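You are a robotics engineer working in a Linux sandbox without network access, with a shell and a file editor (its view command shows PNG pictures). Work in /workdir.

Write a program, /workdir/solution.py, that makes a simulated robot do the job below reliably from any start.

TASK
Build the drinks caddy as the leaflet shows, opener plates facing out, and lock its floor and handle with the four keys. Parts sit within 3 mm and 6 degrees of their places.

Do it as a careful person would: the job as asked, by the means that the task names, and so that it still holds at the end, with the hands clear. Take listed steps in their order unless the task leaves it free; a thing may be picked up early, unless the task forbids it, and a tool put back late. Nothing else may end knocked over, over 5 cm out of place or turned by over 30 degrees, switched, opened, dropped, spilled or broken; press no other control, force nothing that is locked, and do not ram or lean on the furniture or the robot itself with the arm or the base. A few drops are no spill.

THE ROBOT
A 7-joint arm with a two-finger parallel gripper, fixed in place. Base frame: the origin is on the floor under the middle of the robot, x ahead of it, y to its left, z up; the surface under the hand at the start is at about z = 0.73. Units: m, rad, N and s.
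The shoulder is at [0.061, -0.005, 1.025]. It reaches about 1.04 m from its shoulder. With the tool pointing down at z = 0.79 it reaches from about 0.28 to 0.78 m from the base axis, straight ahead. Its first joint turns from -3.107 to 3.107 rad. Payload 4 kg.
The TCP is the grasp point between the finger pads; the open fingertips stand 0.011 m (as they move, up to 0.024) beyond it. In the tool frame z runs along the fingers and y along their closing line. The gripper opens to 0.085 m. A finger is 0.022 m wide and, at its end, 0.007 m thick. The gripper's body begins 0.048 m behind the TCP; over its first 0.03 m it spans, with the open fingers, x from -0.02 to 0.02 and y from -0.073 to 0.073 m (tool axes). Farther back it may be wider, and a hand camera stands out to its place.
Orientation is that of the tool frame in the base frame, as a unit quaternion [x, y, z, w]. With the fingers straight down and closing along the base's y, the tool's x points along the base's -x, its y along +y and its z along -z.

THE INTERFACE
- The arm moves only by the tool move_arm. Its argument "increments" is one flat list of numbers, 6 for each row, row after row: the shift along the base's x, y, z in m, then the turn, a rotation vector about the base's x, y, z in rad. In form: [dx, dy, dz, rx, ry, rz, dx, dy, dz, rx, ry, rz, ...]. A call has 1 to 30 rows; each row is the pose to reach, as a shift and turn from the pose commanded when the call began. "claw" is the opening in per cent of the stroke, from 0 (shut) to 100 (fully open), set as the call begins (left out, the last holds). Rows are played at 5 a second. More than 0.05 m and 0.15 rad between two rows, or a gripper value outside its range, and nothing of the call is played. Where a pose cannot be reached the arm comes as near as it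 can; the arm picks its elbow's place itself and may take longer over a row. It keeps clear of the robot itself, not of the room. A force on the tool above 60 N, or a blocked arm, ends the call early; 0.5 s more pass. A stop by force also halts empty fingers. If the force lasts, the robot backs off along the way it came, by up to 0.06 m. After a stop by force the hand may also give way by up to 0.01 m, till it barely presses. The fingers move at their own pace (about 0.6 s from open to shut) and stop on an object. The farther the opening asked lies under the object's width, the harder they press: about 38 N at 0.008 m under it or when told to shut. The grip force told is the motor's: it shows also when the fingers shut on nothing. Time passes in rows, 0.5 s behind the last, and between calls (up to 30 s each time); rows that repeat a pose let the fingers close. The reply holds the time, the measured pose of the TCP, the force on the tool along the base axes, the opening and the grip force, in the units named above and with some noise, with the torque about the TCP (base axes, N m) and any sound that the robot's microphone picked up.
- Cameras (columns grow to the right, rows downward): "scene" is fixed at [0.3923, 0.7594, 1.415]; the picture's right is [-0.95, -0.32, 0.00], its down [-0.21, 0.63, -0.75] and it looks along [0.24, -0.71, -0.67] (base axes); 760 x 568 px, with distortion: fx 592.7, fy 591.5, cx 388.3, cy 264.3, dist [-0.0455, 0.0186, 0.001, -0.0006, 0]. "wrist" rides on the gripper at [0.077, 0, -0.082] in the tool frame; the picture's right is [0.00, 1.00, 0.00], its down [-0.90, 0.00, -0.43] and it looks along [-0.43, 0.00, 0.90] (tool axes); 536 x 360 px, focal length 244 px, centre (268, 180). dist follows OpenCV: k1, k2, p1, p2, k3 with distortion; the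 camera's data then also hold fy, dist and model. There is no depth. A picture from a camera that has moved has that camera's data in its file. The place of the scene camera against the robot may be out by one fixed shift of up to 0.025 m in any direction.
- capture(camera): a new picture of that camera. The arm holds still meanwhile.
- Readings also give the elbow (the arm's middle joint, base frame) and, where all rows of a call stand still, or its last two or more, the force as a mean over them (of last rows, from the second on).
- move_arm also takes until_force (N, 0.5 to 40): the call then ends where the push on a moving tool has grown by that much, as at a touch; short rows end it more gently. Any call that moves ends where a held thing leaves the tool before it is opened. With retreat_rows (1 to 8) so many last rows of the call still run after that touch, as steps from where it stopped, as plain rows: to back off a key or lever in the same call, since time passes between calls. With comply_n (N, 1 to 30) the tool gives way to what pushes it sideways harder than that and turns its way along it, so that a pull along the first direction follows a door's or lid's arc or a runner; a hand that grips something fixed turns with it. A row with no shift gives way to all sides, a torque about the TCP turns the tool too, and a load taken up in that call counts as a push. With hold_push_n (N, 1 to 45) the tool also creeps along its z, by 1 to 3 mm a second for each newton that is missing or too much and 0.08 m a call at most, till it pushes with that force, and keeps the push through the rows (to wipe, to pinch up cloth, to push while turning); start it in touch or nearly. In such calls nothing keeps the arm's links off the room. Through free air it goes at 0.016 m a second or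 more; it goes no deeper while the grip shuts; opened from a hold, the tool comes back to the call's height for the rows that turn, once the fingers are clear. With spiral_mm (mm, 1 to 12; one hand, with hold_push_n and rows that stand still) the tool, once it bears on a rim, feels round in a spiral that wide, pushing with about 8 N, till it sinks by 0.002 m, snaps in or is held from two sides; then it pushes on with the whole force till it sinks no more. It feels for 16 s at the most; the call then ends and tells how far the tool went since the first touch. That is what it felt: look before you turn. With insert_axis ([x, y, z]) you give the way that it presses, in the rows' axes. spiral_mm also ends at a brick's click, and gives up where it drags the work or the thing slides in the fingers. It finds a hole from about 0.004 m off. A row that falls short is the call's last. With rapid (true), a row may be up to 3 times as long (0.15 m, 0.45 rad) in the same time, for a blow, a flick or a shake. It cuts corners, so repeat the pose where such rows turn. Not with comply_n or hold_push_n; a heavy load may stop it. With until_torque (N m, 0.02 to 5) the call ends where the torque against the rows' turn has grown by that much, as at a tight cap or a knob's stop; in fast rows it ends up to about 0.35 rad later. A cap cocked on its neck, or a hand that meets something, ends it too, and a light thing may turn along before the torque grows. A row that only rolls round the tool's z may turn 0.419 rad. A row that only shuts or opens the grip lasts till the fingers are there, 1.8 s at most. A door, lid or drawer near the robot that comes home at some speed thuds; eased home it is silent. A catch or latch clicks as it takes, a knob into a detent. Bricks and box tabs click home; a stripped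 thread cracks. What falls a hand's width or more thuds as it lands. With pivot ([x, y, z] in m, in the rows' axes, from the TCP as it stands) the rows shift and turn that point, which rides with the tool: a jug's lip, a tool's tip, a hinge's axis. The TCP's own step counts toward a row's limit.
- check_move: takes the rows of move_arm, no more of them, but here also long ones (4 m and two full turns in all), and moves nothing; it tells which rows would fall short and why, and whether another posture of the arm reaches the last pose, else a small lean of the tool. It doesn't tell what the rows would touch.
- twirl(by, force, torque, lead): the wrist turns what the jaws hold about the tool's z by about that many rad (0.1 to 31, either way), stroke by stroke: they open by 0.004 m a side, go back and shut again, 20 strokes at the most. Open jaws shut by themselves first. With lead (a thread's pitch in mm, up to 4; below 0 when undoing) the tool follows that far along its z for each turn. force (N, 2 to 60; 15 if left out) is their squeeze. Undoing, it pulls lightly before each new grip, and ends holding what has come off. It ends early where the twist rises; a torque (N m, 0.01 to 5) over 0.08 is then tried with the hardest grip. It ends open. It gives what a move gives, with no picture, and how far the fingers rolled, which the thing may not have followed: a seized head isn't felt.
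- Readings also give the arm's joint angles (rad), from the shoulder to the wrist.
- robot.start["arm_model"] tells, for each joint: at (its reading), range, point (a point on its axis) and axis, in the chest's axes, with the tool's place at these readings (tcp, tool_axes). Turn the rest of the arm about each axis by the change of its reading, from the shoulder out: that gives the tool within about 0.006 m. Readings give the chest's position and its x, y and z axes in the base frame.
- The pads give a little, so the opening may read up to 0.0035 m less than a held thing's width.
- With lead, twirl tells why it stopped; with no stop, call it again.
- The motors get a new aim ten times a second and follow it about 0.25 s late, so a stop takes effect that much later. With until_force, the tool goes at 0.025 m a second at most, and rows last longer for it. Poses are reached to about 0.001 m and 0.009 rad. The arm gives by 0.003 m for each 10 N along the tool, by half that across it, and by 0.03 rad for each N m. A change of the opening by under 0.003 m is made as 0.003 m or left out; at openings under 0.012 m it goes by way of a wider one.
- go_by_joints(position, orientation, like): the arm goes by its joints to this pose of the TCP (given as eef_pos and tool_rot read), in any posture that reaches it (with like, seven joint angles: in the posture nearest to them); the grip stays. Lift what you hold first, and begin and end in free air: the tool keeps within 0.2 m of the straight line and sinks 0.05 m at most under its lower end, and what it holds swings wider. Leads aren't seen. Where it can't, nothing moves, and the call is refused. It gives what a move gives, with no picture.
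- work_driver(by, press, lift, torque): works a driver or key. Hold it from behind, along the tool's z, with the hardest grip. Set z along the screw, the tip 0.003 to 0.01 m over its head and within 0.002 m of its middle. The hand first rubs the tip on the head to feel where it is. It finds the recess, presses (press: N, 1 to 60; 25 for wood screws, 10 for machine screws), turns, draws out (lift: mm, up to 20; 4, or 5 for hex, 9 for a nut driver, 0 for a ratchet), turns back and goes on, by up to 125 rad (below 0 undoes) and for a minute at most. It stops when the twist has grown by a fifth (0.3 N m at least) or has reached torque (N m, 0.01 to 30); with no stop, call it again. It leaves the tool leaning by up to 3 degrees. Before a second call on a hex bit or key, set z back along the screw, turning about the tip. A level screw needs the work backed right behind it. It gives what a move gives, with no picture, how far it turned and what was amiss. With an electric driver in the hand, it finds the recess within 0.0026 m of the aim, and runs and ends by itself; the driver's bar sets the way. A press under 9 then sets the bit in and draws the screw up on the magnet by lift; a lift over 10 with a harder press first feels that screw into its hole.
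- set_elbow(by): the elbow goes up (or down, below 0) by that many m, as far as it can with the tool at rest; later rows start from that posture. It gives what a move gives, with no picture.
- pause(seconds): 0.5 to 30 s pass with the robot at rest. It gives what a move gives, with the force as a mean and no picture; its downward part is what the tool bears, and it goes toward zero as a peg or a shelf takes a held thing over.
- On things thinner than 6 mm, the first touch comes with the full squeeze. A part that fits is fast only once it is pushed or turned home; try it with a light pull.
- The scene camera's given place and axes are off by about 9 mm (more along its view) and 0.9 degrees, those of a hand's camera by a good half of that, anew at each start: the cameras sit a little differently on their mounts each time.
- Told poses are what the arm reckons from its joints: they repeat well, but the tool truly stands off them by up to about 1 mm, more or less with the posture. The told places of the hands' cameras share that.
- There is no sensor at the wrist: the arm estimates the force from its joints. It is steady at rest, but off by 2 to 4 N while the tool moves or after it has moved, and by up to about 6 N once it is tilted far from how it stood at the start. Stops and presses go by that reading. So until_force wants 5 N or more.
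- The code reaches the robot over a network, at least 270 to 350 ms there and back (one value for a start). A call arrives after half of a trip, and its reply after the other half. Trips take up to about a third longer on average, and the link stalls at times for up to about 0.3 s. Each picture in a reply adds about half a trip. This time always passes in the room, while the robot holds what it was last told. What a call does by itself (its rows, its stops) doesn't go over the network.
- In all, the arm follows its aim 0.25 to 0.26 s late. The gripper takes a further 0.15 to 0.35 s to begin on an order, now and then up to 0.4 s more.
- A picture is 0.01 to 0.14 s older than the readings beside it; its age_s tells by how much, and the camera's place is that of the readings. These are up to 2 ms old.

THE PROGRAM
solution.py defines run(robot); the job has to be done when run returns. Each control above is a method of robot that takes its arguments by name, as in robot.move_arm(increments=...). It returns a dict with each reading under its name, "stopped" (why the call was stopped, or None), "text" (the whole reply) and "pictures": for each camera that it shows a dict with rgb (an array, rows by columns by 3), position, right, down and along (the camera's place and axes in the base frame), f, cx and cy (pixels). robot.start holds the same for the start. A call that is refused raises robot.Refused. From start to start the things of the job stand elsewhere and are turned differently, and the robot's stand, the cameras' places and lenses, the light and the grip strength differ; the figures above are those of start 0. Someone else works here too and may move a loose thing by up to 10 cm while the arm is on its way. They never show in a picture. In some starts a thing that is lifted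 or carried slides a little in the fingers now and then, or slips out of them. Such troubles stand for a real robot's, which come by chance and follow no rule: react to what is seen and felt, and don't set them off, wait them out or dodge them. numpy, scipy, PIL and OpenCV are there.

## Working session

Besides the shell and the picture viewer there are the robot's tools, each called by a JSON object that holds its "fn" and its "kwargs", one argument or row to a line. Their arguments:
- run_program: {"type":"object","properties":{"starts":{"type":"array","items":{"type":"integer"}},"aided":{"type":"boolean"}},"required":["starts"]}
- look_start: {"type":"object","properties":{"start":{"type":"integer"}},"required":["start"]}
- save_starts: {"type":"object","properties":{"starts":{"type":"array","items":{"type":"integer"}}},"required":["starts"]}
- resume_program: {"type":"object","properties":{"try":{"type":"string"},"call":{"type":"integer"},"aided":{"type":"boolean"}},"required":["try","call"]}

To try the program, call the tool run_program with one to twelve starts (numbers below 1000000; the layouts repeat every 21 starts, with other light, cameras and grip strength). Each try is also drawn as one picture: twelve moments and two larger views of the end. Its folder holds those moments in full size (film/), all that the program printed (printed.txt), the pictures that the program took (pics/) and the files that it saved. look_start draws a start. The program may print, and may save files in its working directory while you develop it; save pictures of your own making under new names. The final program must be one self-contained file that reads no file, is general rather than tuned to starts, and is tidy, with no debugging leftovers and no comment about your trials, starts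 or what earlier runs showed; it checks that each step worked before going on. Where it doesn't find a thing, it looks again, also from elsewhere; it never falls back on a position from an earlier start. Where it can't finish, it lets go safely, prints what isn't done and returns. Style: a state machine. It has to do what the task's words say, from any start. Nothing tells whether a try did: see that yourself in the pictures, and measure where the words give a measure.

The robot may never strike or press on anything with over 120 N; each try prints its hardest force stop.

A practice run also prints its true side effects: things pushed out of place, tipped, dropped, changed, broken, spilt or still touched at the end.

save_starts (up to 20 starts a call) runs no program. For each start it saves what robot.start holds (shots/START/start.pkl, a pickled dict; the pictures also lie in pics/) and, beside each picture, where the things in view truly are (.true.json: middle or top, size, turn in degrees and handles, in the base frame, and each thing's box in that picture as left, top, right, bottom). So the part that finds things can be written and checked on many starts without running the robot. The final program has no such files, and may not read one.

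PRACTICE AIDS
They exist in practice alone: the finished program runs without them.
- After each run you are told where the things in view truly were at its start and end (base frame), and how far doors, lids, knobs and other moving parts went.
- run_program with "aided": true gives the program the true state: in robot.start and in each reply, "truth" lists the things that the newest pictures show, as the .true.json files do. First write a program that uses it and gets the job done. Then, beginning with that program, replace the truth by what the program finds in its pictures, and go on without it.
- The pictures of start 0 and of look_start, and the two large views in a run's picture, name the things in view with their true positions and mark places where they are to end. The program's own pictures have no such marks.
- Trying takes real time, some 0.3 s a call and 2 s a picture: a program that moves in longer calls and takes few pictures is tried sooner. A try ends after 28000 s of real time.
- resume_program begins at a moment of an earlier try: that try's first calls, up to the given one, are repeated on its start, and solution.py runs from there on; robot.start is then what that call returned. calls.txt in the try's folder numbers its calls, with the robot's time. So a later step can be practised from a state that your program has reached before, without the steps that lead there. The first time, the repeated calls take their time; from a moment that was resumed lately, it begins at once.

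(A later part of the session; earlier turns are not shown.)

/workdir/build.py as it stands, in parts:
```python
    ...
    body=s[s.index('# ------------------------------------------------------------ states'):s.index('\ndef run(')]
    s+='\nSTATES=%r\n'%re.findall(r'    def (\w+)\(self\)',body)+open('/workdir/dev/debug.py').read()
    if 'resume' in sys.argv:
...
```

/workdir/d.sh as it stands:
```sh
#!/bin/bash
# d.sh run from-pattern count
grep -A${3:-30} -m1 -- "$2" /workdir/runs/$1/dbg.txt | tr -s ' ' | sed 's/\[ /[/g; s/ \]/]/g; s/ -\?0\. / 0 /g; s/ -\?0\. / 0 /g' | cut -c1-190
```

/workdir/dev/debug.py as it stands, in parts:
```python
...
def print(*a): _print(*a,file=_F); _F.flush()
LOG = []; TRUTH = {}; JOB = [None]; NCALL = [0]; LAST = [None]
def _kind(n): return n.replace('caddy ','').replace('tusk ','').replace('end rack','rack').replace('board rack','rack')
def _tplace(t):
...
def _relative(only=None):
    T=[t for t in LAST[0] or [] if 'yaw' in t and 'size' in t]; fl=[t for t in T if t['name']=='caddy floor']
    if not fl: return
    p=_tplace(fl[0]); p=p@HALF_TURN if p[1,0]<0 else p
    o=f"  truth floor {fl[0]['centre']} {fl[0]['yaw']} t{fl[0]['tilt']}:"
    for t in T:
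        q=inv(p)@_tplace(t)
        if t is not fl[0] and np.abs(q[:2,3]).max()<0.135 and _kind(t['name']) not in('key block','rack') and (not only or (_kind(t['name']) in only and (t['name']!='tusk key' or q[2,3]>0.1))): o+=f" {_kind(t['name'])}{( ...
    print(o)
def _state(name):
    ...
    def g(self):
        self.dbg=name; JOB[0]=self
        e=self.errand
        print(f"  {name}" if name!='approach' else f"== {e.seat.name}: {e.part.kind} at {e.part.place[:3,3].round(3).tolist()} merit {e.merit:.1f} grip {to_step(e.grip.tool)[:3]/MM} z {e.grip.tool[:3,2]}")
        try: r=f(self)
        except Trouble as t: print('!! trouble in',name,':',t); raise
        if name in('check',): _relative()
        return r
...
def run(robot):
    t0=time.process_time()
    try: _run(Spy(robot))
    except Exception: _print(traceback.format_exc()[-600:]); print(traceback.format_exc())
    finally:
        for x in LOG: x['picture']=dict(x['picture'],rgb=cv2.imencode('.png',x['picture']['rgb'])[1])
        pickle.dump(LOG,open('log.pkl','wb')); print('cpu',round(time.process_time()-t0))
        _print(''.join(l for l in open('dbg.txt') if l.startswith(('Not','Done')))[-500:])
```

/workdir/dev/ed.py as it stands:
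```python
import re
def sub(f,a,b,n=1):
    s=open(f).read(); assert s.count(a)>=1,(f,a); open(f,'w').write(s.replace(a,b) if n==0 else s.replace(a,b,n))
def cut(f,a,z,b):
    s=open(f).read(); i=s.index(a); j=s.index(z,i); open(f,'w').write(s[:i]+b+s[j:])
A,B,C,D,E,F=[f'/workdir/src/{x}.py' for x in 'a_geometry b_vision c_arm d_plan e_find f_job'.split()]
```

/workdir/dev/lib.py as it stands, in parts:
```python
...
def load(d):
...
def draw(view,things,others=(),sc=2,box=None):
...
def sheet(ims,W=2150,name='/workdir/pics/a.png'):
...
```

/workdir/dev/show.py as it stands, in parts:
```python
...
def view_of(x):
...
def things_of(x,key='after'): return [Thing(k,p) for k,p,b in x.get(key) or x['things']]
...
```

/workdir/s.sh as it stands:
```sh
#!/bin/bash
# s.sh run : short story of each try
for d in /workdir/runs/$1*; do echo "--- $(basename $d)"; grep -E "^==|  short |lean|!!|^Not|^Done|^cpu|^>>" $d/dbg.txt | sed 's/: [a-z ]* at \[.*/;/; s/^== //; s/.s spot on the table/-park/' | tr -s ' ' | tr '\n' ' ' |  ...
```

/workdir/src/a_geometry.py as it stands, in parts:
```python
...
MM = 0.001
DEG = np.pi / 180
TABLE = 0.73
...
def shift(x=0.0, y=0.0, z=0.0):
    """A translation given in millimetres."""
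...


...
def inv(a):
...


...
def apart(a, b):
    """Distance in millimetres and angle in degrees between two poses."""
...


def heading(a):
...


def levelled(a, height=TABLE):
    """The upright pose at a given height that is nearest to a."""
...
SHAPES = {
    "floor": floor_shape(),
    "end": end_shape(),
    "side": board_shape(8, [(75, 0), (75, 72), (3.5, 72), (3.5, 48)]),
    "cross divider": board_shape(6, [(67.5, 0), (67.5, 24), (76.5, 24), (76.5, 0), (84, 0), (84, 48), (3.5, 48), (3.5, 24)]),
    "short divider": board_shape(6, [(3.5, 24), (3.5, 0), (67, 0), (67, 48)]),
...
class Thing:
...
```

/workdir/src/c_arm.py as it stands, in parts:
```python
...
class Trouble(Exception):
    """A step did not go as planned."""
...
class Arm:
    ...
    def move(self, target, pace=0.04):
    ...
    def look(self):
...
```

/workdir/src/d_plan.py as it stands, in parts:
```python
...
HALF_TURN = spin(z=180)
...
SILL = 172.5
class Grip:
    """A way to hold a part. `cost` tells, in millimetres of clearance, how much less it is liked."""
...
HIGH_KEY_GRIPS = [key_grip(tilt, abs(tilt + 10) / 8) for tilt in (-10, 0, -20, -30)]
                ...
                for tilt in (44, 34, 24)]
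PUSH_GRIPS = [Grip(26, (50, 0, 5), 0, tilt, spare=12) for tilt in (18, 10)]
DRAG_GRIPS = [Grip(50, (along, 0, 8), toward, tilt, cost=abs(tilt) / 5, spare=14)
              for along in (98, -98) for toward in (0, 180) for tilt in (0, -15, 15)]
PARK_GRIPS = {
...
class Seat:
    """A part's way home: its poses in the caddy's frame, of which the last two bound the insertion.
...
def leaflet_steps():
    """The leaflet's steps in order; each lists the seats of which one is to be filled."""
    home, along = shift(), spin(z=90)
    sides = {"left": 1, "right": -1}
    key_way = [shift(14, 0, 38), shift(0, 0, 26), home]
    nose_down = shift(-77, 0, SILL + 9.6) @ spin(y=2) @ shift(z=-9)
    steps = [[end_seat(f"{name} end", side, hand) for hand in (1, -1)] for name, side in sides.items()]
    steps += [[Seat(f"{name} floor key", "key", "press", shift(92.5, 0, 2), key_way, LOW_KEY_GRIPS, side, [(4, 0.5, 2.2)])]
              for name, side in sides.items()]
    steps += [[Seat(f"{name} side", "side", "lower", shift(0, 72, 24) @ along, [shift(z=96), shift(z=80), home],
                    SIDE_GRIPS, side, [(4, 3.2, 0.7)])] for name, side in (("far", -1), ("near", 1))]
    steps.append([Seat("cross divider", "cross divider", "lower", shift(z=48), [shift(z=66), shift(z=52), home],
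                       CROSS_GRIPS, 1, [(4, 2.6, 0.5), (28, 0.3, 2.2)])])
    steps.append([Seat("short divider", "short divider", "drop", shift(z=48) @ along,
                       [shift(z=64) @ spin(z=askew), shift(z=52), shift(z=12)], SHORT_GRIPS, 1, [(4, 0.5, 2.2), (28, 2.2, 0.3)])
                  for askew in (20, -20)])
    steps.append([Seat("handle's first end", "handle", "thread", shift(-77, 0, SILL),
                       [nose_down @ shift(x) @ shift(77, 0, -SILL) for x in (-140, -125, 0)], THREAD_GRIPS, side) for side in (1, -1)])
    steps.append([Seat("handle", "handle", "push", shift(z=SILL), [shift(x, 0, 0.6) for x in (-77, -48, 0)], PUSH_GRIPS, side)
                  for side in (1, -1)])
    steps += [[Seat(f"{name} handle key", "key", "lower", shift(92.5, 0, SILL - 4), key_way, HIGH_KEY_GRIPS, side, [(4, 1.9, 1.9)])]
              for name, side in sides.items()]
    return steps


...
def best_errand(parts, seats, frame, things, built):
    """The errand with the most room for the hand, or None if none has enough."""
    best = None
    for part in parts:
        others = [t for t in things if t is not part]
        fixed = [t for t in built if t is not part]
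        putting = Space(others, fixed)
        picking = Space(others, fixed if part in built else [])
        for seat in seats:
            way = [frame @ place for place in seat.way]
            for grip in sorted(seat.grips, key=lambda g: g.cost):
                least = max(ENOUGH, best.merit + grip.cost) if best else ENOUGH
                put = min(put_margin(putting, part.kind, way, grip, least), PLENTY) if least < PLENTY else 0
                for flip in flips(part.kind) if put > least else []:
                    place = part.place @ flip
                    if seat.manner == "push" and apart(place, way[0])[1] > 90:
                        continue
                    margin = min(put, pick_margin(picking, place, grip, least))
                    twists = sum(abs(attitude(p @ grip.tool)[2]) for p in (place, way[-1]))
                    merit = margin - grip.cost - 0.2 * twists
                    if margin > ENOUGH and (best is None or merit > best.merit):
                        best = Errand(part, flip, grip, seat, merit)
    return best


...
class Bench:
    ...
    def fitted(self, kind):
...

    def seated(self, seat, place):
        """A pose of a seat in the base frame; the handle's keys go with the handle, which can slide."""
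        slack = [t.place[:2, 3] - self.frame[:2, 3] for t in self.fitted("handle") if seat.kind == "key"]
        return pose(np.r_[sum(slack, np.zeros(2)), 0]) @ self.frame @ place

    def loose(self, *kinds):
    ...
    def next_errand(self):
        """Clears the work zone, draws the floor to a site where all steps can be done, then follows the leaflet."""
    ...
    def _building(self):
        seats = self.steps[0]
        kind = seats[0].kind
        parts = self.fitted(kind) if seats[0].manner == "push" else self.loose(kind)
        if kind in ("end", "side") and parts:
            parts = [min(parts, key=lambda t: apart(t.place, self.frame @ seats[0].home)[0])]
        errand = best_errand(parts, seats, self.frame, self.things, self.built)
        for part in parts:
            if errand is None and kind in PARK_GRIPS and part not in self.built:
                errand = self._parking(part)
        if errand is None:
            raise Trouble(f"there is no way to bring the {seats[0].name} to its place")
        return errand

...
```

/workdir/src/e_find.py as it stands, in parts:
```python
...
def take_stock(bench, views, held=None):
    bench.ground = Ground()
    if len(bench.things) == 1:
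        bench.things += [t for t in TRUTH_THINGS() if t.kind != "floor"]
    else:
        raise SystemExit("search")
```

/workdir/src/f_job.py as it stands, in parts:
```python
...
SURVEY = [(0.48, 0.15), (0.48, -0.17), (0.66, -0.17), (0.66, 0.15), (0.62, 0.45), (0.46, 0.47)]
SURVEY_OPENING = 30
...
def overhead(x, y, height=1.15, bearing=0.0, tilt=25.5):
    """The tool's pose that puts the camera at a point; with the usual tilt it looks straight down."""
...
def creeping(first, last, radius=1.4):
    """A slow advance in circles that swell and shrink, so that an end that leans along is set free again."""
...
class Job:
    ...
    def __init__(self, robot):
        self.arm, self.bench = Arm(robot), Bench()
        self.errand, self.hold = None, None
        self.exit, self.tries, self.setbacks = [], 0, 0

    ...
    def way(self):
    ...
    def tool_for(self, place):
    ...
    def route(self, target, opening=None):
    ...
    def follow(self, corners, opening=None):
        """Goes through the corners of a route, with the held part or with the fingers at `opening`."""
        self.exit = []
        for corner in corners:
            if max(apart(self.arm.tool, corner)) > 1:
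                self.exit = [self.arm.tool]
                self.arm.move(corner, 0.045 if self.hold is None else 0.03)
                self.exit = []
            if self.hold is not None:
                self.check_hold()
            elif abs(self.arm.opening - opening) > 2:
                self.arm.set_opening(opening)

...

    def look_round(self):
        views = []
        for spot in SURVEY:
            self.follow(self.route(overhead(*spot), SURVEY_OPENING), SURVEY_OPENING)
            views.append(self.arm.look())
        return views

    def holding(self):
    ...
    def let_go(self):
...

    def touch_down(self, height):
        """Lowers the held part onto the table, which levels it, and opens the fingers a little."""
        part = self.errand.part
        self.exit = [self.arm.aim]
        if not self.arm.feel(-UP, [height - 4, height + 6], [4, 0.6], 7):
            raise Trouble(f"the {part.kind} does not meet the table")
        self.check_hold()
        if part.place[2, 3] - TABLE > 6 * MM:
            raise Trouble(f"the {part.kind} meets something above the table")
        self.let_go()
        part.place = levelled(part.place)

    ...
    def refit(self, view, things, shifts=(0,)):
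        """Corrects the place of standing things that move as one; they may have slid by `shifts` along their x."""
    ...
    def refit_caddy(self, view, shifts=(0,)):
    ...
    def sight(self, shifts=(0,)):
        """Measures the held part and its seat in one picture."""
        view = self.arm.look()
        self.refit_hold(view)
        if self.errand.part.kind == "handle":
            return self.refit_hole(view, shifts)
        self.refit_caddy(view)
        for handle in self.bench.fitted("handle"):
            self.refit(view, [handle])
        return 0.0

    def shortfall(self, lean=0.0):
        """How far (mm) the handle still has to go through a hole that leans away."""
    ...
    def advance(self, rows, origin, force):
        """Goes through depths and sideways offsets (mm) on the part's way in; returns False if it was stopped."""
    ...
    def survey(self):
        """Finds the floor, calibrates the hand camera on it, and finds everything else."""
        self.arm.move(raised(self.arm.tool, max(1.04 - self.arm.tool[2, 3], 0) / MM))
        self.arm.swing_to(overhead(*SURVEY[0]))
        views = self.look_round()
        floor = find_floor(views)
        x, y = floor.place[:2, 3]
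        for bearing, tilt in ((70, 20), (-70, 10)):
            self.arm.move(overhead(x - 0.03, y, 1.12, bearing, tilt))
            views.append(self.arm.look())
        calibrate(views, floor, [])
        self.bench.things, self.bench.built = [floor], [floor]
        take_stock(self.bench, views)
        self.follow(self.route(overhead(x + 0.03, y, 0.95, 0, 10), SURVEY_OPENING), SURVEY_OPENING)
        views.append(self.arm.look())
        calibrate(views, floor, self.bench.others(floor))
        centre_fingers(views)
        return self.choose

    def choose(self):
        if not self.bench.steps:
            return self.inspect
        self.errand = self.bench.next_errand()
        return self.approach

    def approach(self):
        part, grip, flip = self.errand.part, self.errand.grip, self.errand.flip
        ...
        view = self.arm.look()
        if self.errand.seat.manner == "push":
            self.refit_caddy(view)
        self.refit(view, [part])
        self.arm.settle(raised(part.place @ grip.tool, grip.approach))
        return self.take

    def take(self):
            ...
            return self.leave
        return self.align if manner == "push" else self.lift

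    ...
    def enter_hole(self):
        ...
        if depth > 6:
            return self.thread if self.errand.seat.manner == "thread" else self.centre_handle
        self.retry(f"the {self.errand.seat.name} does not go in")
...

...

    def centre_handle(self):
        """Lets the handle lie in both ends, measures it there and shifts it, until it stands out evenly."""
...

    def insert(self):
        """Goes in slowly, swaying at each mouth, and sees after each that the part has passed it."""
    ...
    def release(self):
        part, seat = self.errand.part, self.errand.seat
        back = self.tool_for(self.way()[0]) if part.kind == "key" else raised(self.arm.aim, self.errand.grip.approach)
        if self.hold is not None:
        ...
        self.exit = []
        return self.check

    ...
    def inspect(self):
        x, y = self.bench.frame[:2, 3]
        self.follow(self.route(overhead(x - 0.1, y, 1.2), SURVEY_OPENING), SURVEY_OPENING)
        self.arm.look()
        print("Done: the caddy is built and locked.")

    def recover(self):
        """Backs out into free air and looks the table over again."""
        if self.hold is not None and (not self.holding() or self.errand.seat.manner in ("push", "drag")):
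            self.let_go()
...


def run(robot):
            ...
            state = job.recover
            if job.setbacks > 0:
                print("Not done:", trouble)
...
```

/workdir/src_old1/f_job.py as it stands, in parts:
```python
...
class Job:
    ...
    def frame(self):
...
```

```bash
cd /workdir; ./d.sh 020_start35 "  align" 300 | grep -vE "slid\?|^ \[[0-9]+\] picture|refit_hold" | sed 's/ R\[.*\] F/ F/; s/ T\[.*//; s/ -> \[[^]]*\]//; s/truth floor//' | awk '!/move 30/' | cut -c1-150 | head -120
```

```text
 align
  [0.545, 0.23, 0.742] 84.0 t0: end[77, 0, 0]/0/t0 end[-78, 0, 0]/-180/t0
 hole 0.94 197 [-1.52 0.52 -0.3 -0.01 -0.21 -0.12]
 [15] 421s move 1 [0.63 13.67 -0.32 -0.07 0 -0.16] F[-0.4, -0.6, -1.0]
 [16] 422s move 1 [0.81 -0.01 -0.44 0 0 -0.] F[-0.5, -0.2, -0.7]
  [0.545, 0.23, 0.742] 84.0 t0: end[77, 0, 0]/0/t0 end[-78, 0, 0]/-180/t0
 hole 0.94 212 [-0.15 -0.15 -0.66 0.02 -0.09 0.1]
 [18] 424s move 1 [0.02 -0.12 0.07 0 0 -0.] F[-0.7, 0.0, -0.8]
 enter_hole
 [21] 443s move 25 [0.49 3.81 -0.52 0.04 0.02 0.1] u10 F[-0.7, 1.3, -1.0]
  [0.545, 0.23, 0.742] 84.0 t0: end[77, 0, 0]/0/t0 end[-77, 0, 0]/-180/t0
 hole 0.93 248 [-0.29 -0.05 -0.76 0.09 0.34 0.24]
 gone 13.0 lean 1.1
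 thread
 [23] 447s move 13 [2.57 24.85 -0.87 0 0 0.] u12 F[0.0, 0.2, -1.5]
  [0.545, 0.23, 0.742] 84.0 t0: end[77, 0, 0]/0/t0 end[-74, 0, 0]/-180/t2
 hole 0.93 310 [-0.39 0.12 -0.68 0.06 1.81 -0.2]
 short 87.5
 [25] 449s move 1 [-0.77 -0.4 0.28 0 0 -0.] F[0.4, 1.7, -3.1]
 [26] 453s move 13 [2.66 24.84 -0.87 0 0 0.] u12 F[2.2, 0.5, -1.4]
  [0.545, 0.23, 0.742] 84.0 t0: end[77, 0, 0]/0/t0 end[-78, 0, 0]/-180/t0 handle[-134, 1, 170]/-180/t2
 hole 0.95 275 [0. -0.01 -0.89 0.06 -0.06 -0.07]
 short 57.0
 [28] 454s move 1 [-0.19 -0.42 0.15 0 0 0.] F[2.9, 1.4, -3.1]
 [29] 458s move 13 [2.68 24.84 -0.87 0 0 0.] u12 F[0.8, 0.1, -1.5]
  [0.545, 0.23, 0.742] 84.0 t0: end[77, 0, 0]/0/t0 end[-78, 0, 0]/-180/t0 handle[-110, 1, 169]/-180/t2
 hole 0.92 264 [0.06 -0.25 -0.98 0.04 -0.02 -0.14]
 short 33.1
 [31] 460s move 1 [0.14 -0.82 0.12 0 0 0.] F[0.6, 0.2, -1.6]
 [32] 463s move 13 [2.75 24.83 -0.87 0 0 0.] u12 F[0.8, 0.6, -0.7]
  [0.545, 0.23, 0.742] 84.0 t0: end[77, 0, 0]/0/t0 end[-77, 0, 0]/-180/t1 handle[-85, 0, 169]/-180/t2
 hole 0.9 231 [-0.06 -0.01 -1.08 0.03 0.43 0.14]
 short 10.0
 [34] 465s move 1 [-0.04 -0.62 0.03 0 0 0.] F[0.7, 0.4, -0.7]
 [35] 467s move 6 [1.08 9.97 -0.35 0 0 0.] u12 F[1.1, 1.3, -2.0]
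  [0.545, 0.23, 0.742] 84.0 t0: end[77, 0, 0]/0/t0 end[-78, 0, 0]/-180/t0 handle[-76, 0, 168]/-180/t2
 hole 0.92 217 [-0.14 -0.03 -1.09 0.01 0.07 0.07]
 short -0.8
 [37] 469s move 1 [-0.05 -0.5 0.06 0 0 0.] F[0.9, 1.3, -2.0]
 [38] 470s move 2 [-0.09 -1.81 -1.51 2.16 -0.2 0.22] F[2.0, 2.3, -2.5]
 release
 [39] 471s move 1 [0. 0 0 0 0 0.] c41 F[2.2, 2.7, -0.5]
 [40] 473s move 3 [0. 0 40. 0 0 0.] F[1.0, 1.2, -2.5]
 check
 refit floor x9 score 0.84 n648 off [1.65 0.04 -0.11 -0.01 0.01 -0.07]
 seated 0.97 0.97 223 [-0.3 0.5 -0.3 0 0.7 -0.]
  [0.545, 0.23, 0.742] 84.0 t0: end[77, 0, 0]/0/t0 side[1, -72, 24]/-90/t0 cross divider[1, -1, 48]/0/t0 end[-78, 0, 0]/-180/t0 side[2, 72, 24]/-90/t0
 choose
== handle: handle at [0.537, 0.153, 0.903] merit 8.6 grip [45.83 0 28.66] z [0.17 0 -0.98]
 [42] 475s move 1 [-0.34 -0.7 21.9 0.11 0.19 0.11] F[0.6, 1.1, -2.0]
 [43] 476s move 1 [0. 0 0 0 0 0.] c45 F[0.7, 1.0, -1.5]
 [44] 479s move 5 [9.9 90.38 -0.16 -33.87 3.41 -0.07] F[-1.0, -2.0, -0.2]
 [45] 480s move 1 [0.08 0.06 -19.98 0 -0.08 -0.08] F[0.8, -0.2, 1.0]
 refit floor x9 score 0.86 n739 off [0.97 0.07 0.1 -0.02 0.01 0.04]
 refit handle x1 score 0.97 n168 off [-0.21 0.55 -0.65 0 0 0.1]
 [47] 483s move 1 [-0.69 0.01 -0.04 0 0 -0.] F[0.0, 0.0, 0.1]
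 take
 [48] 485s move 8 [0. 0 -40. 0 0 0.] u12 F[2.1, 1.0, 1.3]
 [49] 486s move 1 [0. 0 0 0 0 0.] c0 F[2.5, 1.0, 1.6]
 align
  [0.545, 0.23, 0.742] 84.0 t0: end[77, 0, 0]/0/t0 end[-78, 0, 0]/-180/t0 handle[-78, 1, 172]/-180/t0
 hole 0.92 170 [-0.59 -0.03 -0.14 0 0.26 -0.18]
 [51] 488s move 2 [3.64 29.59 0.47 -0.03 -0.17 -0.32] F[-0.2, -0.2, 0.0]
 [52] 489s move 1 [-0.17 0.12 0.03 0 0 -0.] F[0.7, -0.3, 0.4]
  [0.545, 0.23, 0.742] 84.0 t0: end[77, 0, 0]/0/t0 end[-78, 0, 0]/-180/t0 handle[-47, 0, 172]/-180/t0
 hole 0.84 286 [0.17 0.11 -0.31 0.04 0.16 0.3]
 enter_hole
 [56] 509s move 25 [0.37 3.67 -0.28 -0.02 0.09 0.] u10 F[-0.7, -0.4, -0.8]
  [0.545, 0.23, 0.742] 84.0 t0: end[77, 0, 0]/0/t0 end[-79, 1, 0]/-180/t0 handle[-29, 0, 172]/-180/t0
 hole 0.8 209 [0.08 0.19 -0.75 0.02 -0.09 -0.29]
 gone 13.8 lean -0.3
 centre_handle
 [64] 554s move 9 [1.12 1.26 -0.02 -0.01 0.07 -0.01] u12 F[-0.2, 0.4, 0.8]
 [65] 555s move 1 [0. 0 0 0 0 0.] c41 F[0.0, 0.6, 0.0]
  [0.545, 0.23, 0.742] 84.0 t0: end[78, 0, 0]/0/t0 end[-79, 1, 0]/-180/t0 handle[1, 1, 172]/-180/t0
 refit floor x9 score 0.89 n415 off [0.45 -0.36 0.2 0 -0.01 0.08]
 refit handle x1 score 0.87 n161 off [-0.19 0.09 -0.35 0 0 0.]
 short 0.7
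 release
 [67] 558s move 3 [0. 0 40. 0 0 0.] F[-0.2, 0.4, -0.5]
 check
 refit floor x9 score 0.84 n407 off [0.07 0.15 0.13 0 -0.01 -0.06]
 seated 0.99 0.99 158 [-0.5 0.7 -2.8 0 0.1 -0.]
  [0.545, 0.23, 0.742] 84.0 t0: end[78, 0, 0]/0/t0 side[1, -72, 24]/-90/t0 cross divider[1, 0, 48]/0/t0 end[-79, 1, 0]/-180/t0 side[2, 72, 24]/-90/t0 
 choose
== left handle key: key at [0.361, 0.16, 0.73] merit 6.2 grip [10.98 0 48.93] z [-0.17 0 -0.98]
 [69] 561s move 1 [0. 0 0 0 0 0.] c49 F[-0.2, 0.3, -0.6]
 [70] 563s move 9 [-178.37 -112.34 -0.8 -16.76 12.92 -61.92] F[-0.4, -0.2, -1.2]
 [71] 565s move 4 [0.08 -0.02 -151.49 -0.06 -0.02 0.03] F[-0.1, -0.4, 0.8]
 refit key x1 score 0.97 n69 off [-0.55 0.62 -0.01 0 0 -0.7]
 [73] 566s move 1 [-0.62 0.29 0.19 -0.01 -0.12 -0.75] F[0.2, -0.6, 0.3]
 [74] 568s move 1 [-0.1 0.18 0.01 0 0 0.] F[0.1, -0.6, 0.3]
 take
 [75] 570s move 8 [0. 0 -40. 0 0 0.] u12 F[0.5, -0.3, 0.2]
 [76] 572s move 1 [0. 0 0 0 0 0.] c0 F[0.5, -0.4, 0.2]
 lift
 [77] 574s move 3 [0. 0 35. 0 0 0.] F[0.0, 0.3, -1.6]
 carry
 [78] 576s move 7 [-0.27 -0.04 191.16 0.04 0.01 0.] F[-0.5, 0.6, -1.8]
 [79] 578s move 9 [187.39 183.28 0.03 -0.21 -0.07 63.52] F[-1.0, -0.5, -0.2]
 [81] 580s move 1 [-0.09 -0.19 -19.99 0.04 0.02 0.02] F[-0.7, -0.7, -0.4]
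 align
  [0.545, 0.23, 0.742] 84.0 t0: end[78, 0, 0]/0/t0 end[-79, 1, 0]/-180/t0 handle[1, 1, 172]/-180/t0 key[109, 0, 206]/0/t0
 refit floor x10 score 0.94 n507 off [0.38 -0.07 0.58 -0.02 0 0.07]
 refit handle x1 score 0.98 n79 off [-1.06 0.51 -0.43 0 0 -0.11]
 [83] 582s move 1 [-2.12 -14.6 -12.02 -0.04 0.04 -0.03] F[0.8, 0.0, 0.2]
 [84] 583s move 1 [0.13 -0.18 -0.07 0 0 -0.] F[0.2, -0.7, -0.2]
  [0.545, 0.23, 0.742] 84.0 t0: end[78, 0, 0]/0/t0 end[-79, 1, 0]/-180/t0 handle[1, 1, 172]/-180/t0 key[94, 0, 194]/0/t0
 refit floor x10 score 0.92 n562 off [0.15 -0.29 0.15 -0.02 0.02 -0.02]
 refit handle x1 score 0.95 n98 off [-0.07 0.05 -0.78 0 0 0.08]
 [86] 585s move 1 [0.07 -0.01 0.04 0 0 -0.] F[0.2, -0.6, 0.0]
 insert
 [87] 589s move 15 [0. 0 -29. 0 0 0.] u15 F[-2.8, 0.0, 3.8]
 gone [26.21] of 22.5
 release
 [88] 590s move 1 [0. 0 0 0 0 0.] c43 F[-2.6, 0.0, -0.4]
 [89] 592s move 3 [1.39 13.92 40.16 -0.03 0.06 0.09] F[-1.5, -1.1, -1.2]
 check
 refit floor x10 score 0.93 n556 off [-0.02 0.02 0.47 0 0.03 0.]
 seated 0.93 0.92 29 [-2. 0.2 -2.8 -0.3 -0.1 0.]
```

View /workdir/runs/020_start35/film.png

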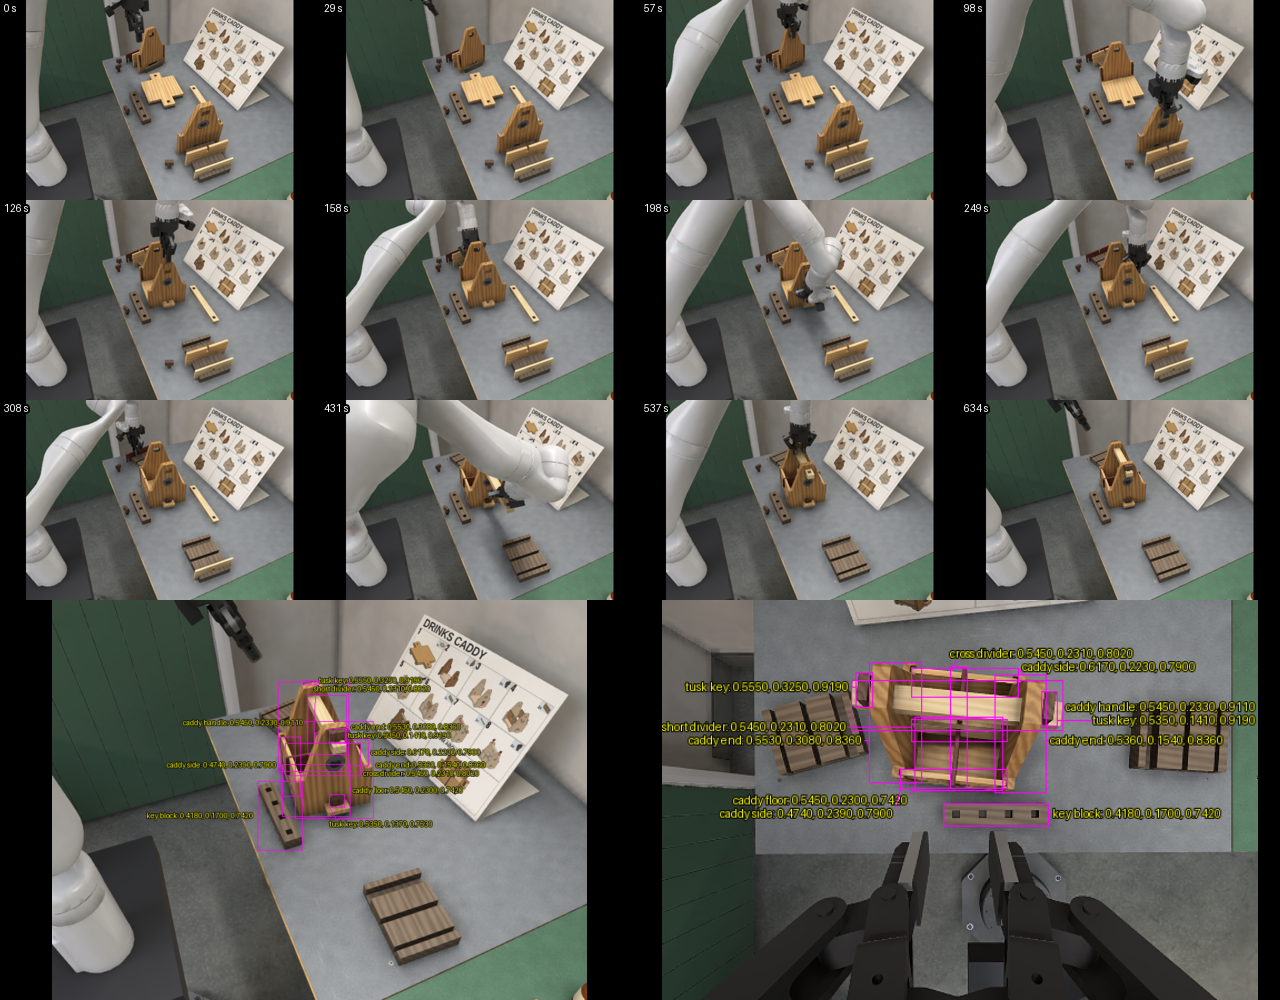

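```bash
cd /workdir; ./d.sh 020_start35 "seated 0.93 0.92" 300 | grep -E "truth|refit (handle|floor)|seated|gone|u15|^ [a-z]+$" | sed 's/ R\[.*\] F/ F/; s/ T\[.*//; s/ -> \[[^]]*\]//; s/truth floor//; s/side\[[^ ]* [^ ]* [^ ]* //g; s/cross divider\[[^ ]* [^ ]* [^ ]* //' | cut -c1-170; grep "truth floor" runs/020_start35/dbg.txt | tail -4 | sed 's/side\[[^ ]* [^ ]* [^ ]* //g; s/[a-z]* divider\[[^ ]* [^ ]* [^ ]* //g' 
```

```text
 seated 0.93 0.92 29 [-2. 0.2 -2.8 -0.3 -0.1 0.]
  [0.545, 0.23, 0.742] 84.0 t0: end[78, 0, 0]/0/t0 end[-79, 1, 0]/-180/t0 short divider[1, 0, 48]/-90/t
 choose
 take
 lift
 carry
 align
  [0.545, 0.23, 0.742] 84.0 t0: end[78, 0, 0]/0/t0 end[-79, 1, 0]/-180/t0 handle[1, 1, 172]/-180/t0 key[93, 1, 168]/0/t0 key[-107, 1, 206]/0/t0
 refit floor x11 score 0.88 n514 off [-1.67 0.57 0.61 0.01 -0.02 -0.06]
 refit handle x1 score 0.90 n81 off [4.29 -0.14 -0.68 0 0 0.]
  [0.545, 0.23, 0.742] 84.0 t0: end[78, 0, 0]/0/t0 end[-77, 1, 0]/-180/t1 handle[2, 1, 172]/-180/t0 key[93, 1, 168]/0/t0 key[-90, 2, 194]/-1/t0
 refit floor x11 score 0.92 n573 off [0.6 0.07 0.36 0 -0.01 -0.03]
 refit handle x1 score 0.89 n95 off [0.2 0.01 -0.8 0 0 -0.02]
 insert
 [107] 623s move 15 [0. 0 -29. 0 0 0.] u15 F[-1.7, -0.3, 6.3]
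 gone [25.96] of 22.5
 release
 check
 refit floor x11 score 0.88 n581 off [-0.05 -0.12 0.31 0.01 0.02 -0.07]
 seated 0.96 0.93 30 [-1.7 1. -1.6 0.3 -0.1 -0.2]
  [0.545, 0.23, 0.742] 84.0 t0: end[78, 0, 0]/0/t0 end[-77, 1, 0]/-180/t1 short divider[1, 0, 48]/-90/t
 choose
 inspect
  [0.545, 0.23, 0.742] 84.0 t0: end[78, 0, 0]/0/t0 end[-77, 1, 0]/-180/t1 handle[3, 0, 172]/-180/t0 key[96, 0, 168]/0/t0 key[-90, 1, 168]/-1/t0
  truth floor [0.545, 0.23, 0.742] 84.0 t0: end[78, 0, 0]/0/t0 end[-79, 1, 0]/-180/t0 handle[1, 1, 172]/-180/t0 key[93, 1, 168]/0/t0 key[-107, 1, 206]/0/t0
  truth floor [0.545, 0.23, 0.742] 84.0 t0: end[78, 0, 0]/0/t0 end[-77, 1, 0]/-180/t1 handle[2, 1, 172]/-180/t0 key[93, 1, 168]/0/t0 key[-90, 2, 194]/-1/t0
  truth floor [0.545, 0.23, 0.742] 84.0 t0: end[78, 0, 0]/0/t0 end[-77, 1, 0]/-180/t1 handle[3, 0, 172]/-180/t0 key[-94, 0, 2]/-180/t0 key[96, 0, 168]/0/t0 key[93, 0, 2]/0/t0 key[-90, 1, 168]/-1/t0
  truth floor [0.545, 0.23, 0.742] 84.0 t0: end[78, 0, 0]/0/t0 end[-77, 1, 0]/-180/t1 handle[3, 0, 172]/-180/t0 key[96, 0, 168]/0/t0 key[-90, 1, 168]/-1/t0
```

```bash
cd /workdir/dev; grep -A1 "picture" ../runs/020_start35/dbg.txt | grep picture | tail -7 | tr '\n' ' '; python - <<'E'
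from show import *
import pickle
L=pickle.load(open('/workdir/runs/020_start35/log.pkl','rb'))
for x in L[9:]: x['picture']['rgb']=cv2.imdecode(x['picture']['rgb'],1)
ims=[]
for i in (-8,-4,-3,-2):
    x=L[i]; v=view_of(x); T=things_of(x); print(x['state'],[(k,(p[:3,3]*1000).round(1).tolist()) for k,p,b in x.get('after') or x['things'] if k in('handle','floor')], [(t['name'],t['centre']) for t in x['truth'] if 'handle' in t['name']])
    ims.append(draw(v,T,sc=3,box=(150,60,390,300)))
sheet(ims,W=1450)
E
```

```text
    [90] picture 30     [94] picture 31     [101] picture 32     [103] picture 33     [105] picture 34     [110] picture 35     [114] picture 36 align [('floor', [545.1, 231.3, 730.0]), ('handle', [544.3, 230.3, 902.5])] [('caddy handle', [0.544, 0.231, 0.911])]
align [('floor', [544.4, 229.6, 730.0]), ('handle', [544.2, 233.0, 902.5])] [('caddy handle', [0.544, 0.231, 0.911])]
align [('floor', [544.3, 230.2, 730.0]), ('handle', [544.2, 233.7, 902.5])] [('caddy handle', [0.544, 0.232, 0.911])]
check [('floor', [544.5, 230.2, 730.0]), ('handle', [544.4, 233.7, 902.5])] [('caddy handle', [0.545, 0.233, 0.911])]
```

View /workdir/pics/a.png

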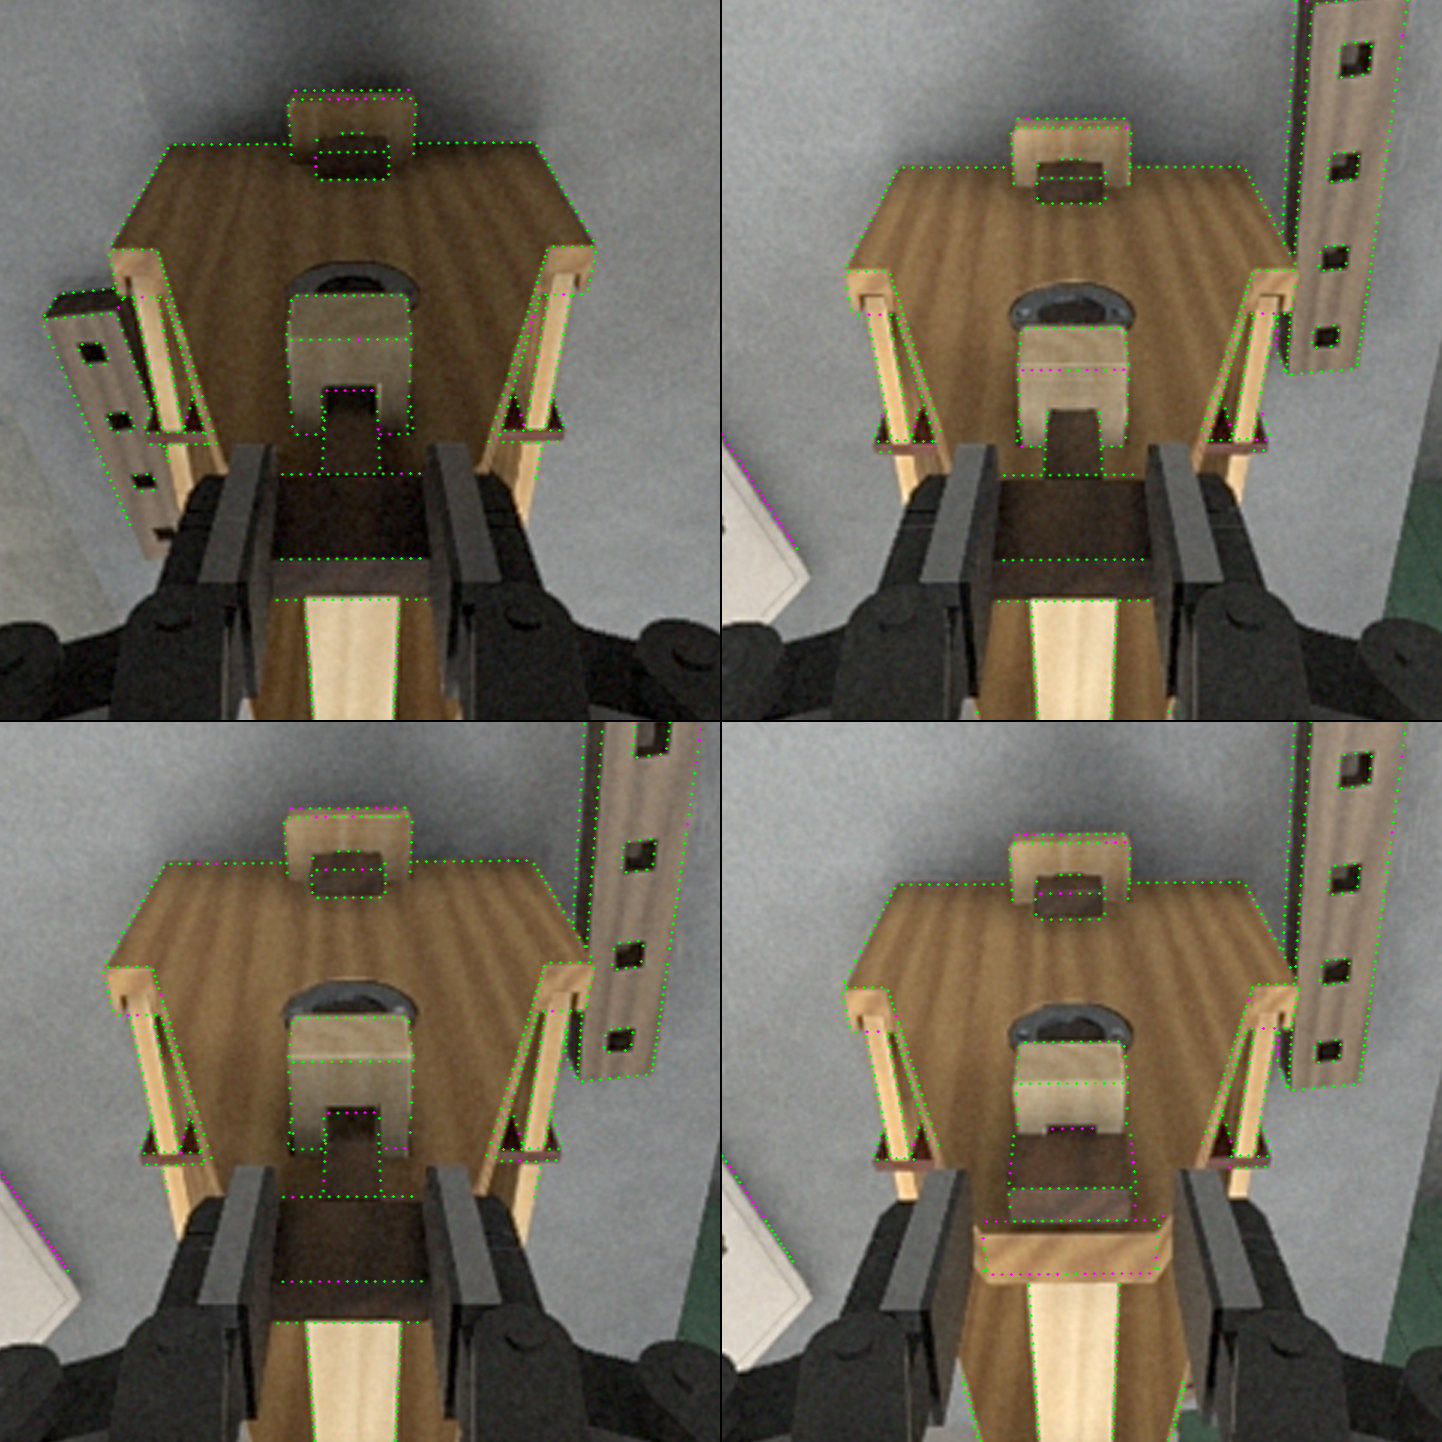

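```bash
cd /workdir; for r in 017_start47 019_start64; do grep -B9 -m1 "left the tool" runs/$r/dbg.txt | tr -s ' ' | sed 's/ R\[.*\] F/ F/; s/ T\[[^]]*\]//' | cut -c1-170; grep "^==" runs/$r/dbg.txt | cut -c1-25 | tr '\n' ' '; echo; done; grep -n -B12 -A3 "off \[.* 2[0-9]\.[0-9]* " runs/016_start22/dbg.txt | tr -s ' ' | sed 's/ R\[.*\] F/ F/; s/ T\[[^]]*\]//' | cut -c1-150 | head -24; ls runs/019_start64 runs/019_start64/film | tr '\n' ' '
```

```text
 refit key x1 score 0.98 n61 off [-0.8 0.28 -0.03 -0. 0. -0.17]
 [63] 110s move 1 [-0.54 0.47 -0.01 0. 0. -0. ] -> [0.505, 0.1697, 0.8249] F[-0.2, -0.2, -2.8] w42.1 el1.36 
 take
 [64] 112s move 8 [ 0. 0. -40. 0. 0. 0.] u12 -> [0.5048, 0.1697, 0.7843] F[1.3, 2.2, -2.2] w42.1 el1.34 
 [65] 114s move 1 [0. 0. 0. 0. 0. 0.] c0 -> [0.5048, 0.1698, 0.7844] F[1.3, 2.2, -2.1] w28.1 el1.34 
 lift
 [66] 116s move 3 [ 0. 0. 35. -0. 0. 0.] -> [0.5044, 0.1703, 0.8196] F[-1.6, 2.5, -1.8] w28.1 el1.36 
 carry
 [67] 117s move 1 [-0.19 0.44 19.92 -0.05 0.01 0.05] -> [0.5047, 0.1699, 0.8396] F[-0.9, 3.0, -2.4] w28.1 el1.36 
 [68] 121s move 18 [-56.54 -81.92 0. 0.05 0.07 131.96] -> [0.4482, 0.0886, 0.8397] F[0.2, 2.5, -2.2] w0.0 el1.38 stopped in row 18: the held thing left the tool; the comm
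== handle's spot on the t == key's spot on the tabl == key's spot on the tabl 
 [99] 181s move 1 [-0.57 -1.12 0.02 -0.02 -0.03 -0.92] -> [0.4329, 0.2933, 0.8195] F[-0.3, 3.8, -1.9] w42.1 el1.37 
 [100] 182s move 1 [ 0.14 0.04 0.08 -0. 0. 0. ] -> [0.433, 0.2934, 0.8196] F[-0.1, 3.8, -1.6] w42.1 el1.37 
 take
 [101] 184s move 8 [ 0. 0. -40. 0. 0. 0.] u12 -> [0.4333, 0.2929, 0.7794] F[-0.2, 2.2, -0.4] w42.1 el1.33 
 [102] 187s move 1 [0. 0. 0. 0. 0. 0.] c0 -> [0.4337, 0.2932, 0.7795] F[0.3, 2.1, -0.1] w28.1 el1.33 
 lift
 [103] 188s move 3 [ 0. 0. 35. -0. 0. 0.] -> [0.4329, 0.2931, 0.815] F[-0.9, 3.7, -0.6] w28.1 el1.36 
 carry
 [104] 190s move 7 [ -0.26 -0.12 204.66 0.01 0.03 -0.06] -> [0.4327, 0.293, 1.0192] F[-0.4, 1.5, -0.8] w28.1 el1.44 
 [105] 192s move 13 [ 98.68 -347.43 0.06 0.01 -0.09 7.81] -> [0.4634, 0.1865, 1.019] F[0.7, 1.7, 0.7] w0.0 el1.44 stopped in row 5: the held thing left the tool; the comm
== left end: end at [0.49 == right end: end at [0.6 == left floor key: key at == right floor key: key a 
runs/019_start64: calls.txt dbg.txt film film.png log.pkl pics printed.txt solution.py  runs/019_start64/film: 00_0s.png 01_16s.png 02_35s.png 03_46s.png 04_58s.png 05_83s.png 06_94s.png 07_117s.png 08_134s.png 09_149s.png 10_178s.png 11_192s.png 
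```

```bash
cd /workdir/dev; python - <<'E'
from ed import *
sub(D,'''PUSH_GRIPS = [Grip(26, (50, 0, 5), 0, tilt, spare=12) for tilt in (18, 10)]
''','''PUSH_GRIPS = [Grip(26, (50, 0, 5), 0, tilt, spare=12) for tilt in (18, 10)]
CENTRE_GRIPS = [Grip(26, (0, 0, 5), toward, 10, spare=12) for toward in (0, 180)]
''')
sub(D,'''    steps += [[Seat(f"{name} handle key", "key", "lower", shift(92.5, 0, SILL - 4), key_way, HIGH_KEY_GRIPS, side, [(4, 1.9, 1.9)])]
              for name, side in sides.items()]
    return steps
''','''    centring = [Seat("handle's middle", "handle", "centre", shift(z=SILL), [home, home], CENTRE_GRIPS)]
    steps.append(centring)
    steps += [[Seat(f"{name} handle key", "key", "lower", shift(93, 0, SILL - 4), key_way, HIGH_KEY_GRIPS, side, [(4, 1.9, 1.9)])]
              for name, side in sides.items()]
    return steps + [centring]
''')
sub(D,'''                    if seat.manner == "push" and apart(place, way[0])[1] > 90:''','''                    if seat.manner == "push" and max(apart(place, way[0])) > 70:''')
sub(D,'''        parts = self.fitted(kind) if seats[0].manner == "push" else self.loose(kind)''','''        parts = self.fitted(kind) if seats[0].manner in ("push", "centre") else self.loose(kind)''')
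sub(D,'''    def seated(self, seat, place):''','''    def riders(self):
        """The handle and its keys, which can slide together in the ends."""
        return [t for t in self.built if t.place[2, 3] > TABLE + 0.1]

    def seated(self, seat, place):''')
sub(F,'''        self.refit_caddy(view)
        for handle in self.bench.fitted("handle"):
            self.refit(view, [handle])
        return 0.0''','''        self.refit_caddy(view)
        return 0.0''')
sub(F,'''        self.errand = self.bench.next_errand()
        return self.approach
''','''        if self.bench.steps[0][0].manner == "centre":
            return self.gauge
        self.errand = self.bench.next_errand()
        return self.approach
''')
sub(F,'''        if self.errand.seat.manner == "push":
            self.refit_caddy(view)
        self.refit(view, [part])
''','''        if self.errand.seat.manner == "push":
            self.refit_caddy(view)
        self.refit(view, self.bench.built if self.errand.seat.manner == "centre" else [part])
''')
sub(F,'''        return self.align if manner == "push" else self.lift''','''        return {"push": self.align, "centre": self.centre_handle}.get(manner, self.lift)''')
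sub(F,'''            return self.thread if self.errand.seat.manner == "thread" else self.centre_handle''','''            return self.thread if self.errand.seat.manner == "thread" else self.push_through''')
cut(F,'    def centre_handle(','    def insert(','''    def push_through(self):
        self.advance(creeping(0, self.shortfall()), self.arm.aim, 12)
        self.withdraw()
        self.bench.steps.pop(0)
        return self.choose

    def gauge(self):
        """Measures from above how evenly the handle stands out of the ends."""
        bench = self.bench
        view = self.look_from(overhead(*bench.frame[:2, 3], 1.14, heading(bench.frame) / DEG - 90))
        riders = bench.riders()
        self.refit(view, [t for t in bench.built if t not in riders], np.linspace(-24, 24, 7))
        self.refit(view, riders, np.linspace(-24, 24, 7))
        offset = (inv(bench.frame) @ bench.fitted("handle")[0].place)[0, 3] / MM
        print("    short", round(offset, 1))
        if abs(offset) < (1.2 if self.shifts < 3 else 2.5):
            self.shifts = 0
            bench.steps.pop(0)
            return self.choose
        self.shifts += 1
        if self.shifts > 6:
            raise Trouble("the handle does not come to the middle")
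        self.errand = bench.next_errand()
        return self.approach

    def centre_handle(self):
        rows = [(x, y, z + 0.6) for x, y, z in creeping(0, self.shortfall())]
        self.advance(rows + [(rows[-1][0], 0, 0)], self.arm.aim, 12)
        self.withdraw()
        return self.choose

''')
sub(F,'''    def touch_down(self, height):''','''    def withdraw(self, back=None):
        """Opens the fingers and takes them off the part."""
        if self.hold is not None:
            self.let_go()
        self.exit = self.exit if back is None else [back]
        self.arm.move(self.exit[0], 0.012)
        self.exit = []

    def touch_down(self, height):''')
sub(F,'''        if self.hold is not None:
            self.let_go()
        self.arm.move(self.exit[0], 0.012)
        part.place = levelled(part.place)''','''        self.withdraw()
        part.place = levelled(part.place)''')
cut(F,'''        back = self.tool_for(self.way()[0]) if''','''        return self.check''','''        self.withdraw(self.tool_for(self.way()[0]) if part.kind == "key" else None)
        part.place = self.bench.seated(seat, seat.home)
''')
sub(F,'''    def look_round(self):
        views = []
        for spot in SURVEY:
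            self.follow(self.route(overhead(*spot), SURVEY_OPENING), SURVEY_OPENING)
            views.append(self.arm.look())
        return views
''','''    def look_from(self, tool):
        self.follow(self.route(tool, SURVEY_OPENING), SURVEY_OPENING)
        return self.arm.look()

    def look_round(self):
        return [self.look_from(overhead(*spot)) for spot in SURVEY]
''')
sub(F,'''        self.follow(self.route(overhead(x + 0.03, y, 0.95, 0, 10), SURVEY_OPENING), SURVEY_OPENING)
        views.append(self.arm.look())
''','''        views.append(self.look_from(overhead(x + 0.03, y, 0.95, 0, 10)))
''')
sub(F,'''        self.exit, self.tries, self.setbacks = [], 0, 0''','''        self.exit, self.tries, self.shifts, self.setbacks = [], 0, 0, 0''')
sub(F,'''        x, y = self.bench.frame[:2, 3]
        self.follow(self.route(overhead(x - 0.1, y, 1.2), SURVEY_OPENING), SURVEY_OPENING)
        self.arm.look()
''','')
sub(F,'''self.errand.seat.manner in ("push", "drag")):''','''self.errand.seat.manner in ("push", "centre", "drag")):''')
sub(F,'job.setbacks > 0','job.setbacks > 4')
sub(E,'''        raise SystemExit("search")''','''        seen = {}
        for x in LOG[-6:]:
            for t in x["truth"]:
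                if "yaw" in t and "size" in t and _kind(t["name"]) in SHAPES:
                    seen[(t["name"], tuple(np.round(t["centre"], 2)))] = t
        for t in seen.values():
            new = Thing(_kind(t["name"]), _tplace(t))
            near = min([o for o in bench.things if o.kind == new.kind], key=lambda o: apart(o.place, new.place)[0])
            if t["tilt"] > 8 and near is not held:
                print(">> lying", t["name"], t["centre"], t["yaw"], t["tilt"], t["foot_top_z"])
                raise SystemExit("lying")
            if near is not held and apart(near.place, new.place)[0] > 6 and near not in bench.built[1:]:
                print(">> moved", t["name"], round(apart(near.place, new.place)[0]))
                if near in bench.built:
                    new.place = new.place @ HALF_TURN if new.place[1, 0] < 0 else new.place
                    for o in bench.built[1:]:
                        o.place = new.place @ inv(near.place) @ o.place
                near.place = new.place''')
G='/workdir/dev/debug.py'
sub(G,"if name in('check',)","if name in('check','gauge')")
sub(G,"    except Exception: _print","    except SystemExit: pass\n    except Exception: _print")
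sub(G,"('Not','Done')","('Not','Done','>>')")
E
cd ..; grep -n "def advance" -A8 src/f_job.py | head -3; python build.py; cd dev; OMP_NUM_THREADS=1 python mock.py 1; cd ..; ./s.sh mock1 | head -3
```

```text
224:    def advance(self, rows, origin, force):
225-        """Goes through depths and sideways offsets (mm) on the part's way in; returns False if it was stopped."""
226-        turned = np.eye(3) if self.errand.part.kind == "handle" else np.array([[0, 1, 0], [0, 0, 1], [-1, 0, 0]])
1719 lines
MOCK hand hits 105 -0.5
MOCK hand hits 173 -1.6
MOCK hand hits 174 -1.6
MOCK hand hits 174 -1.6
MOCK hand hits 174 -1.6
MOCK hand hits 174 -1.6
Done: the caddy is built and locked.

mock 1 317 calls 32 s
--- mock1
left end; right end; left floor key; right floor key; far side; near side; cross divider; short divider; handle's first end;  gone 12.3 lean 0.7  short 83.2  short 58.1  short 33.0  short 8.1  short 0.1 handle;  gone 13.8 lean 0.0  short 0.4 left handle key; right handle key;  short 5.4 handle's middle;  short -0.1 Done: the caddy is built and locked. cpu 32 
```

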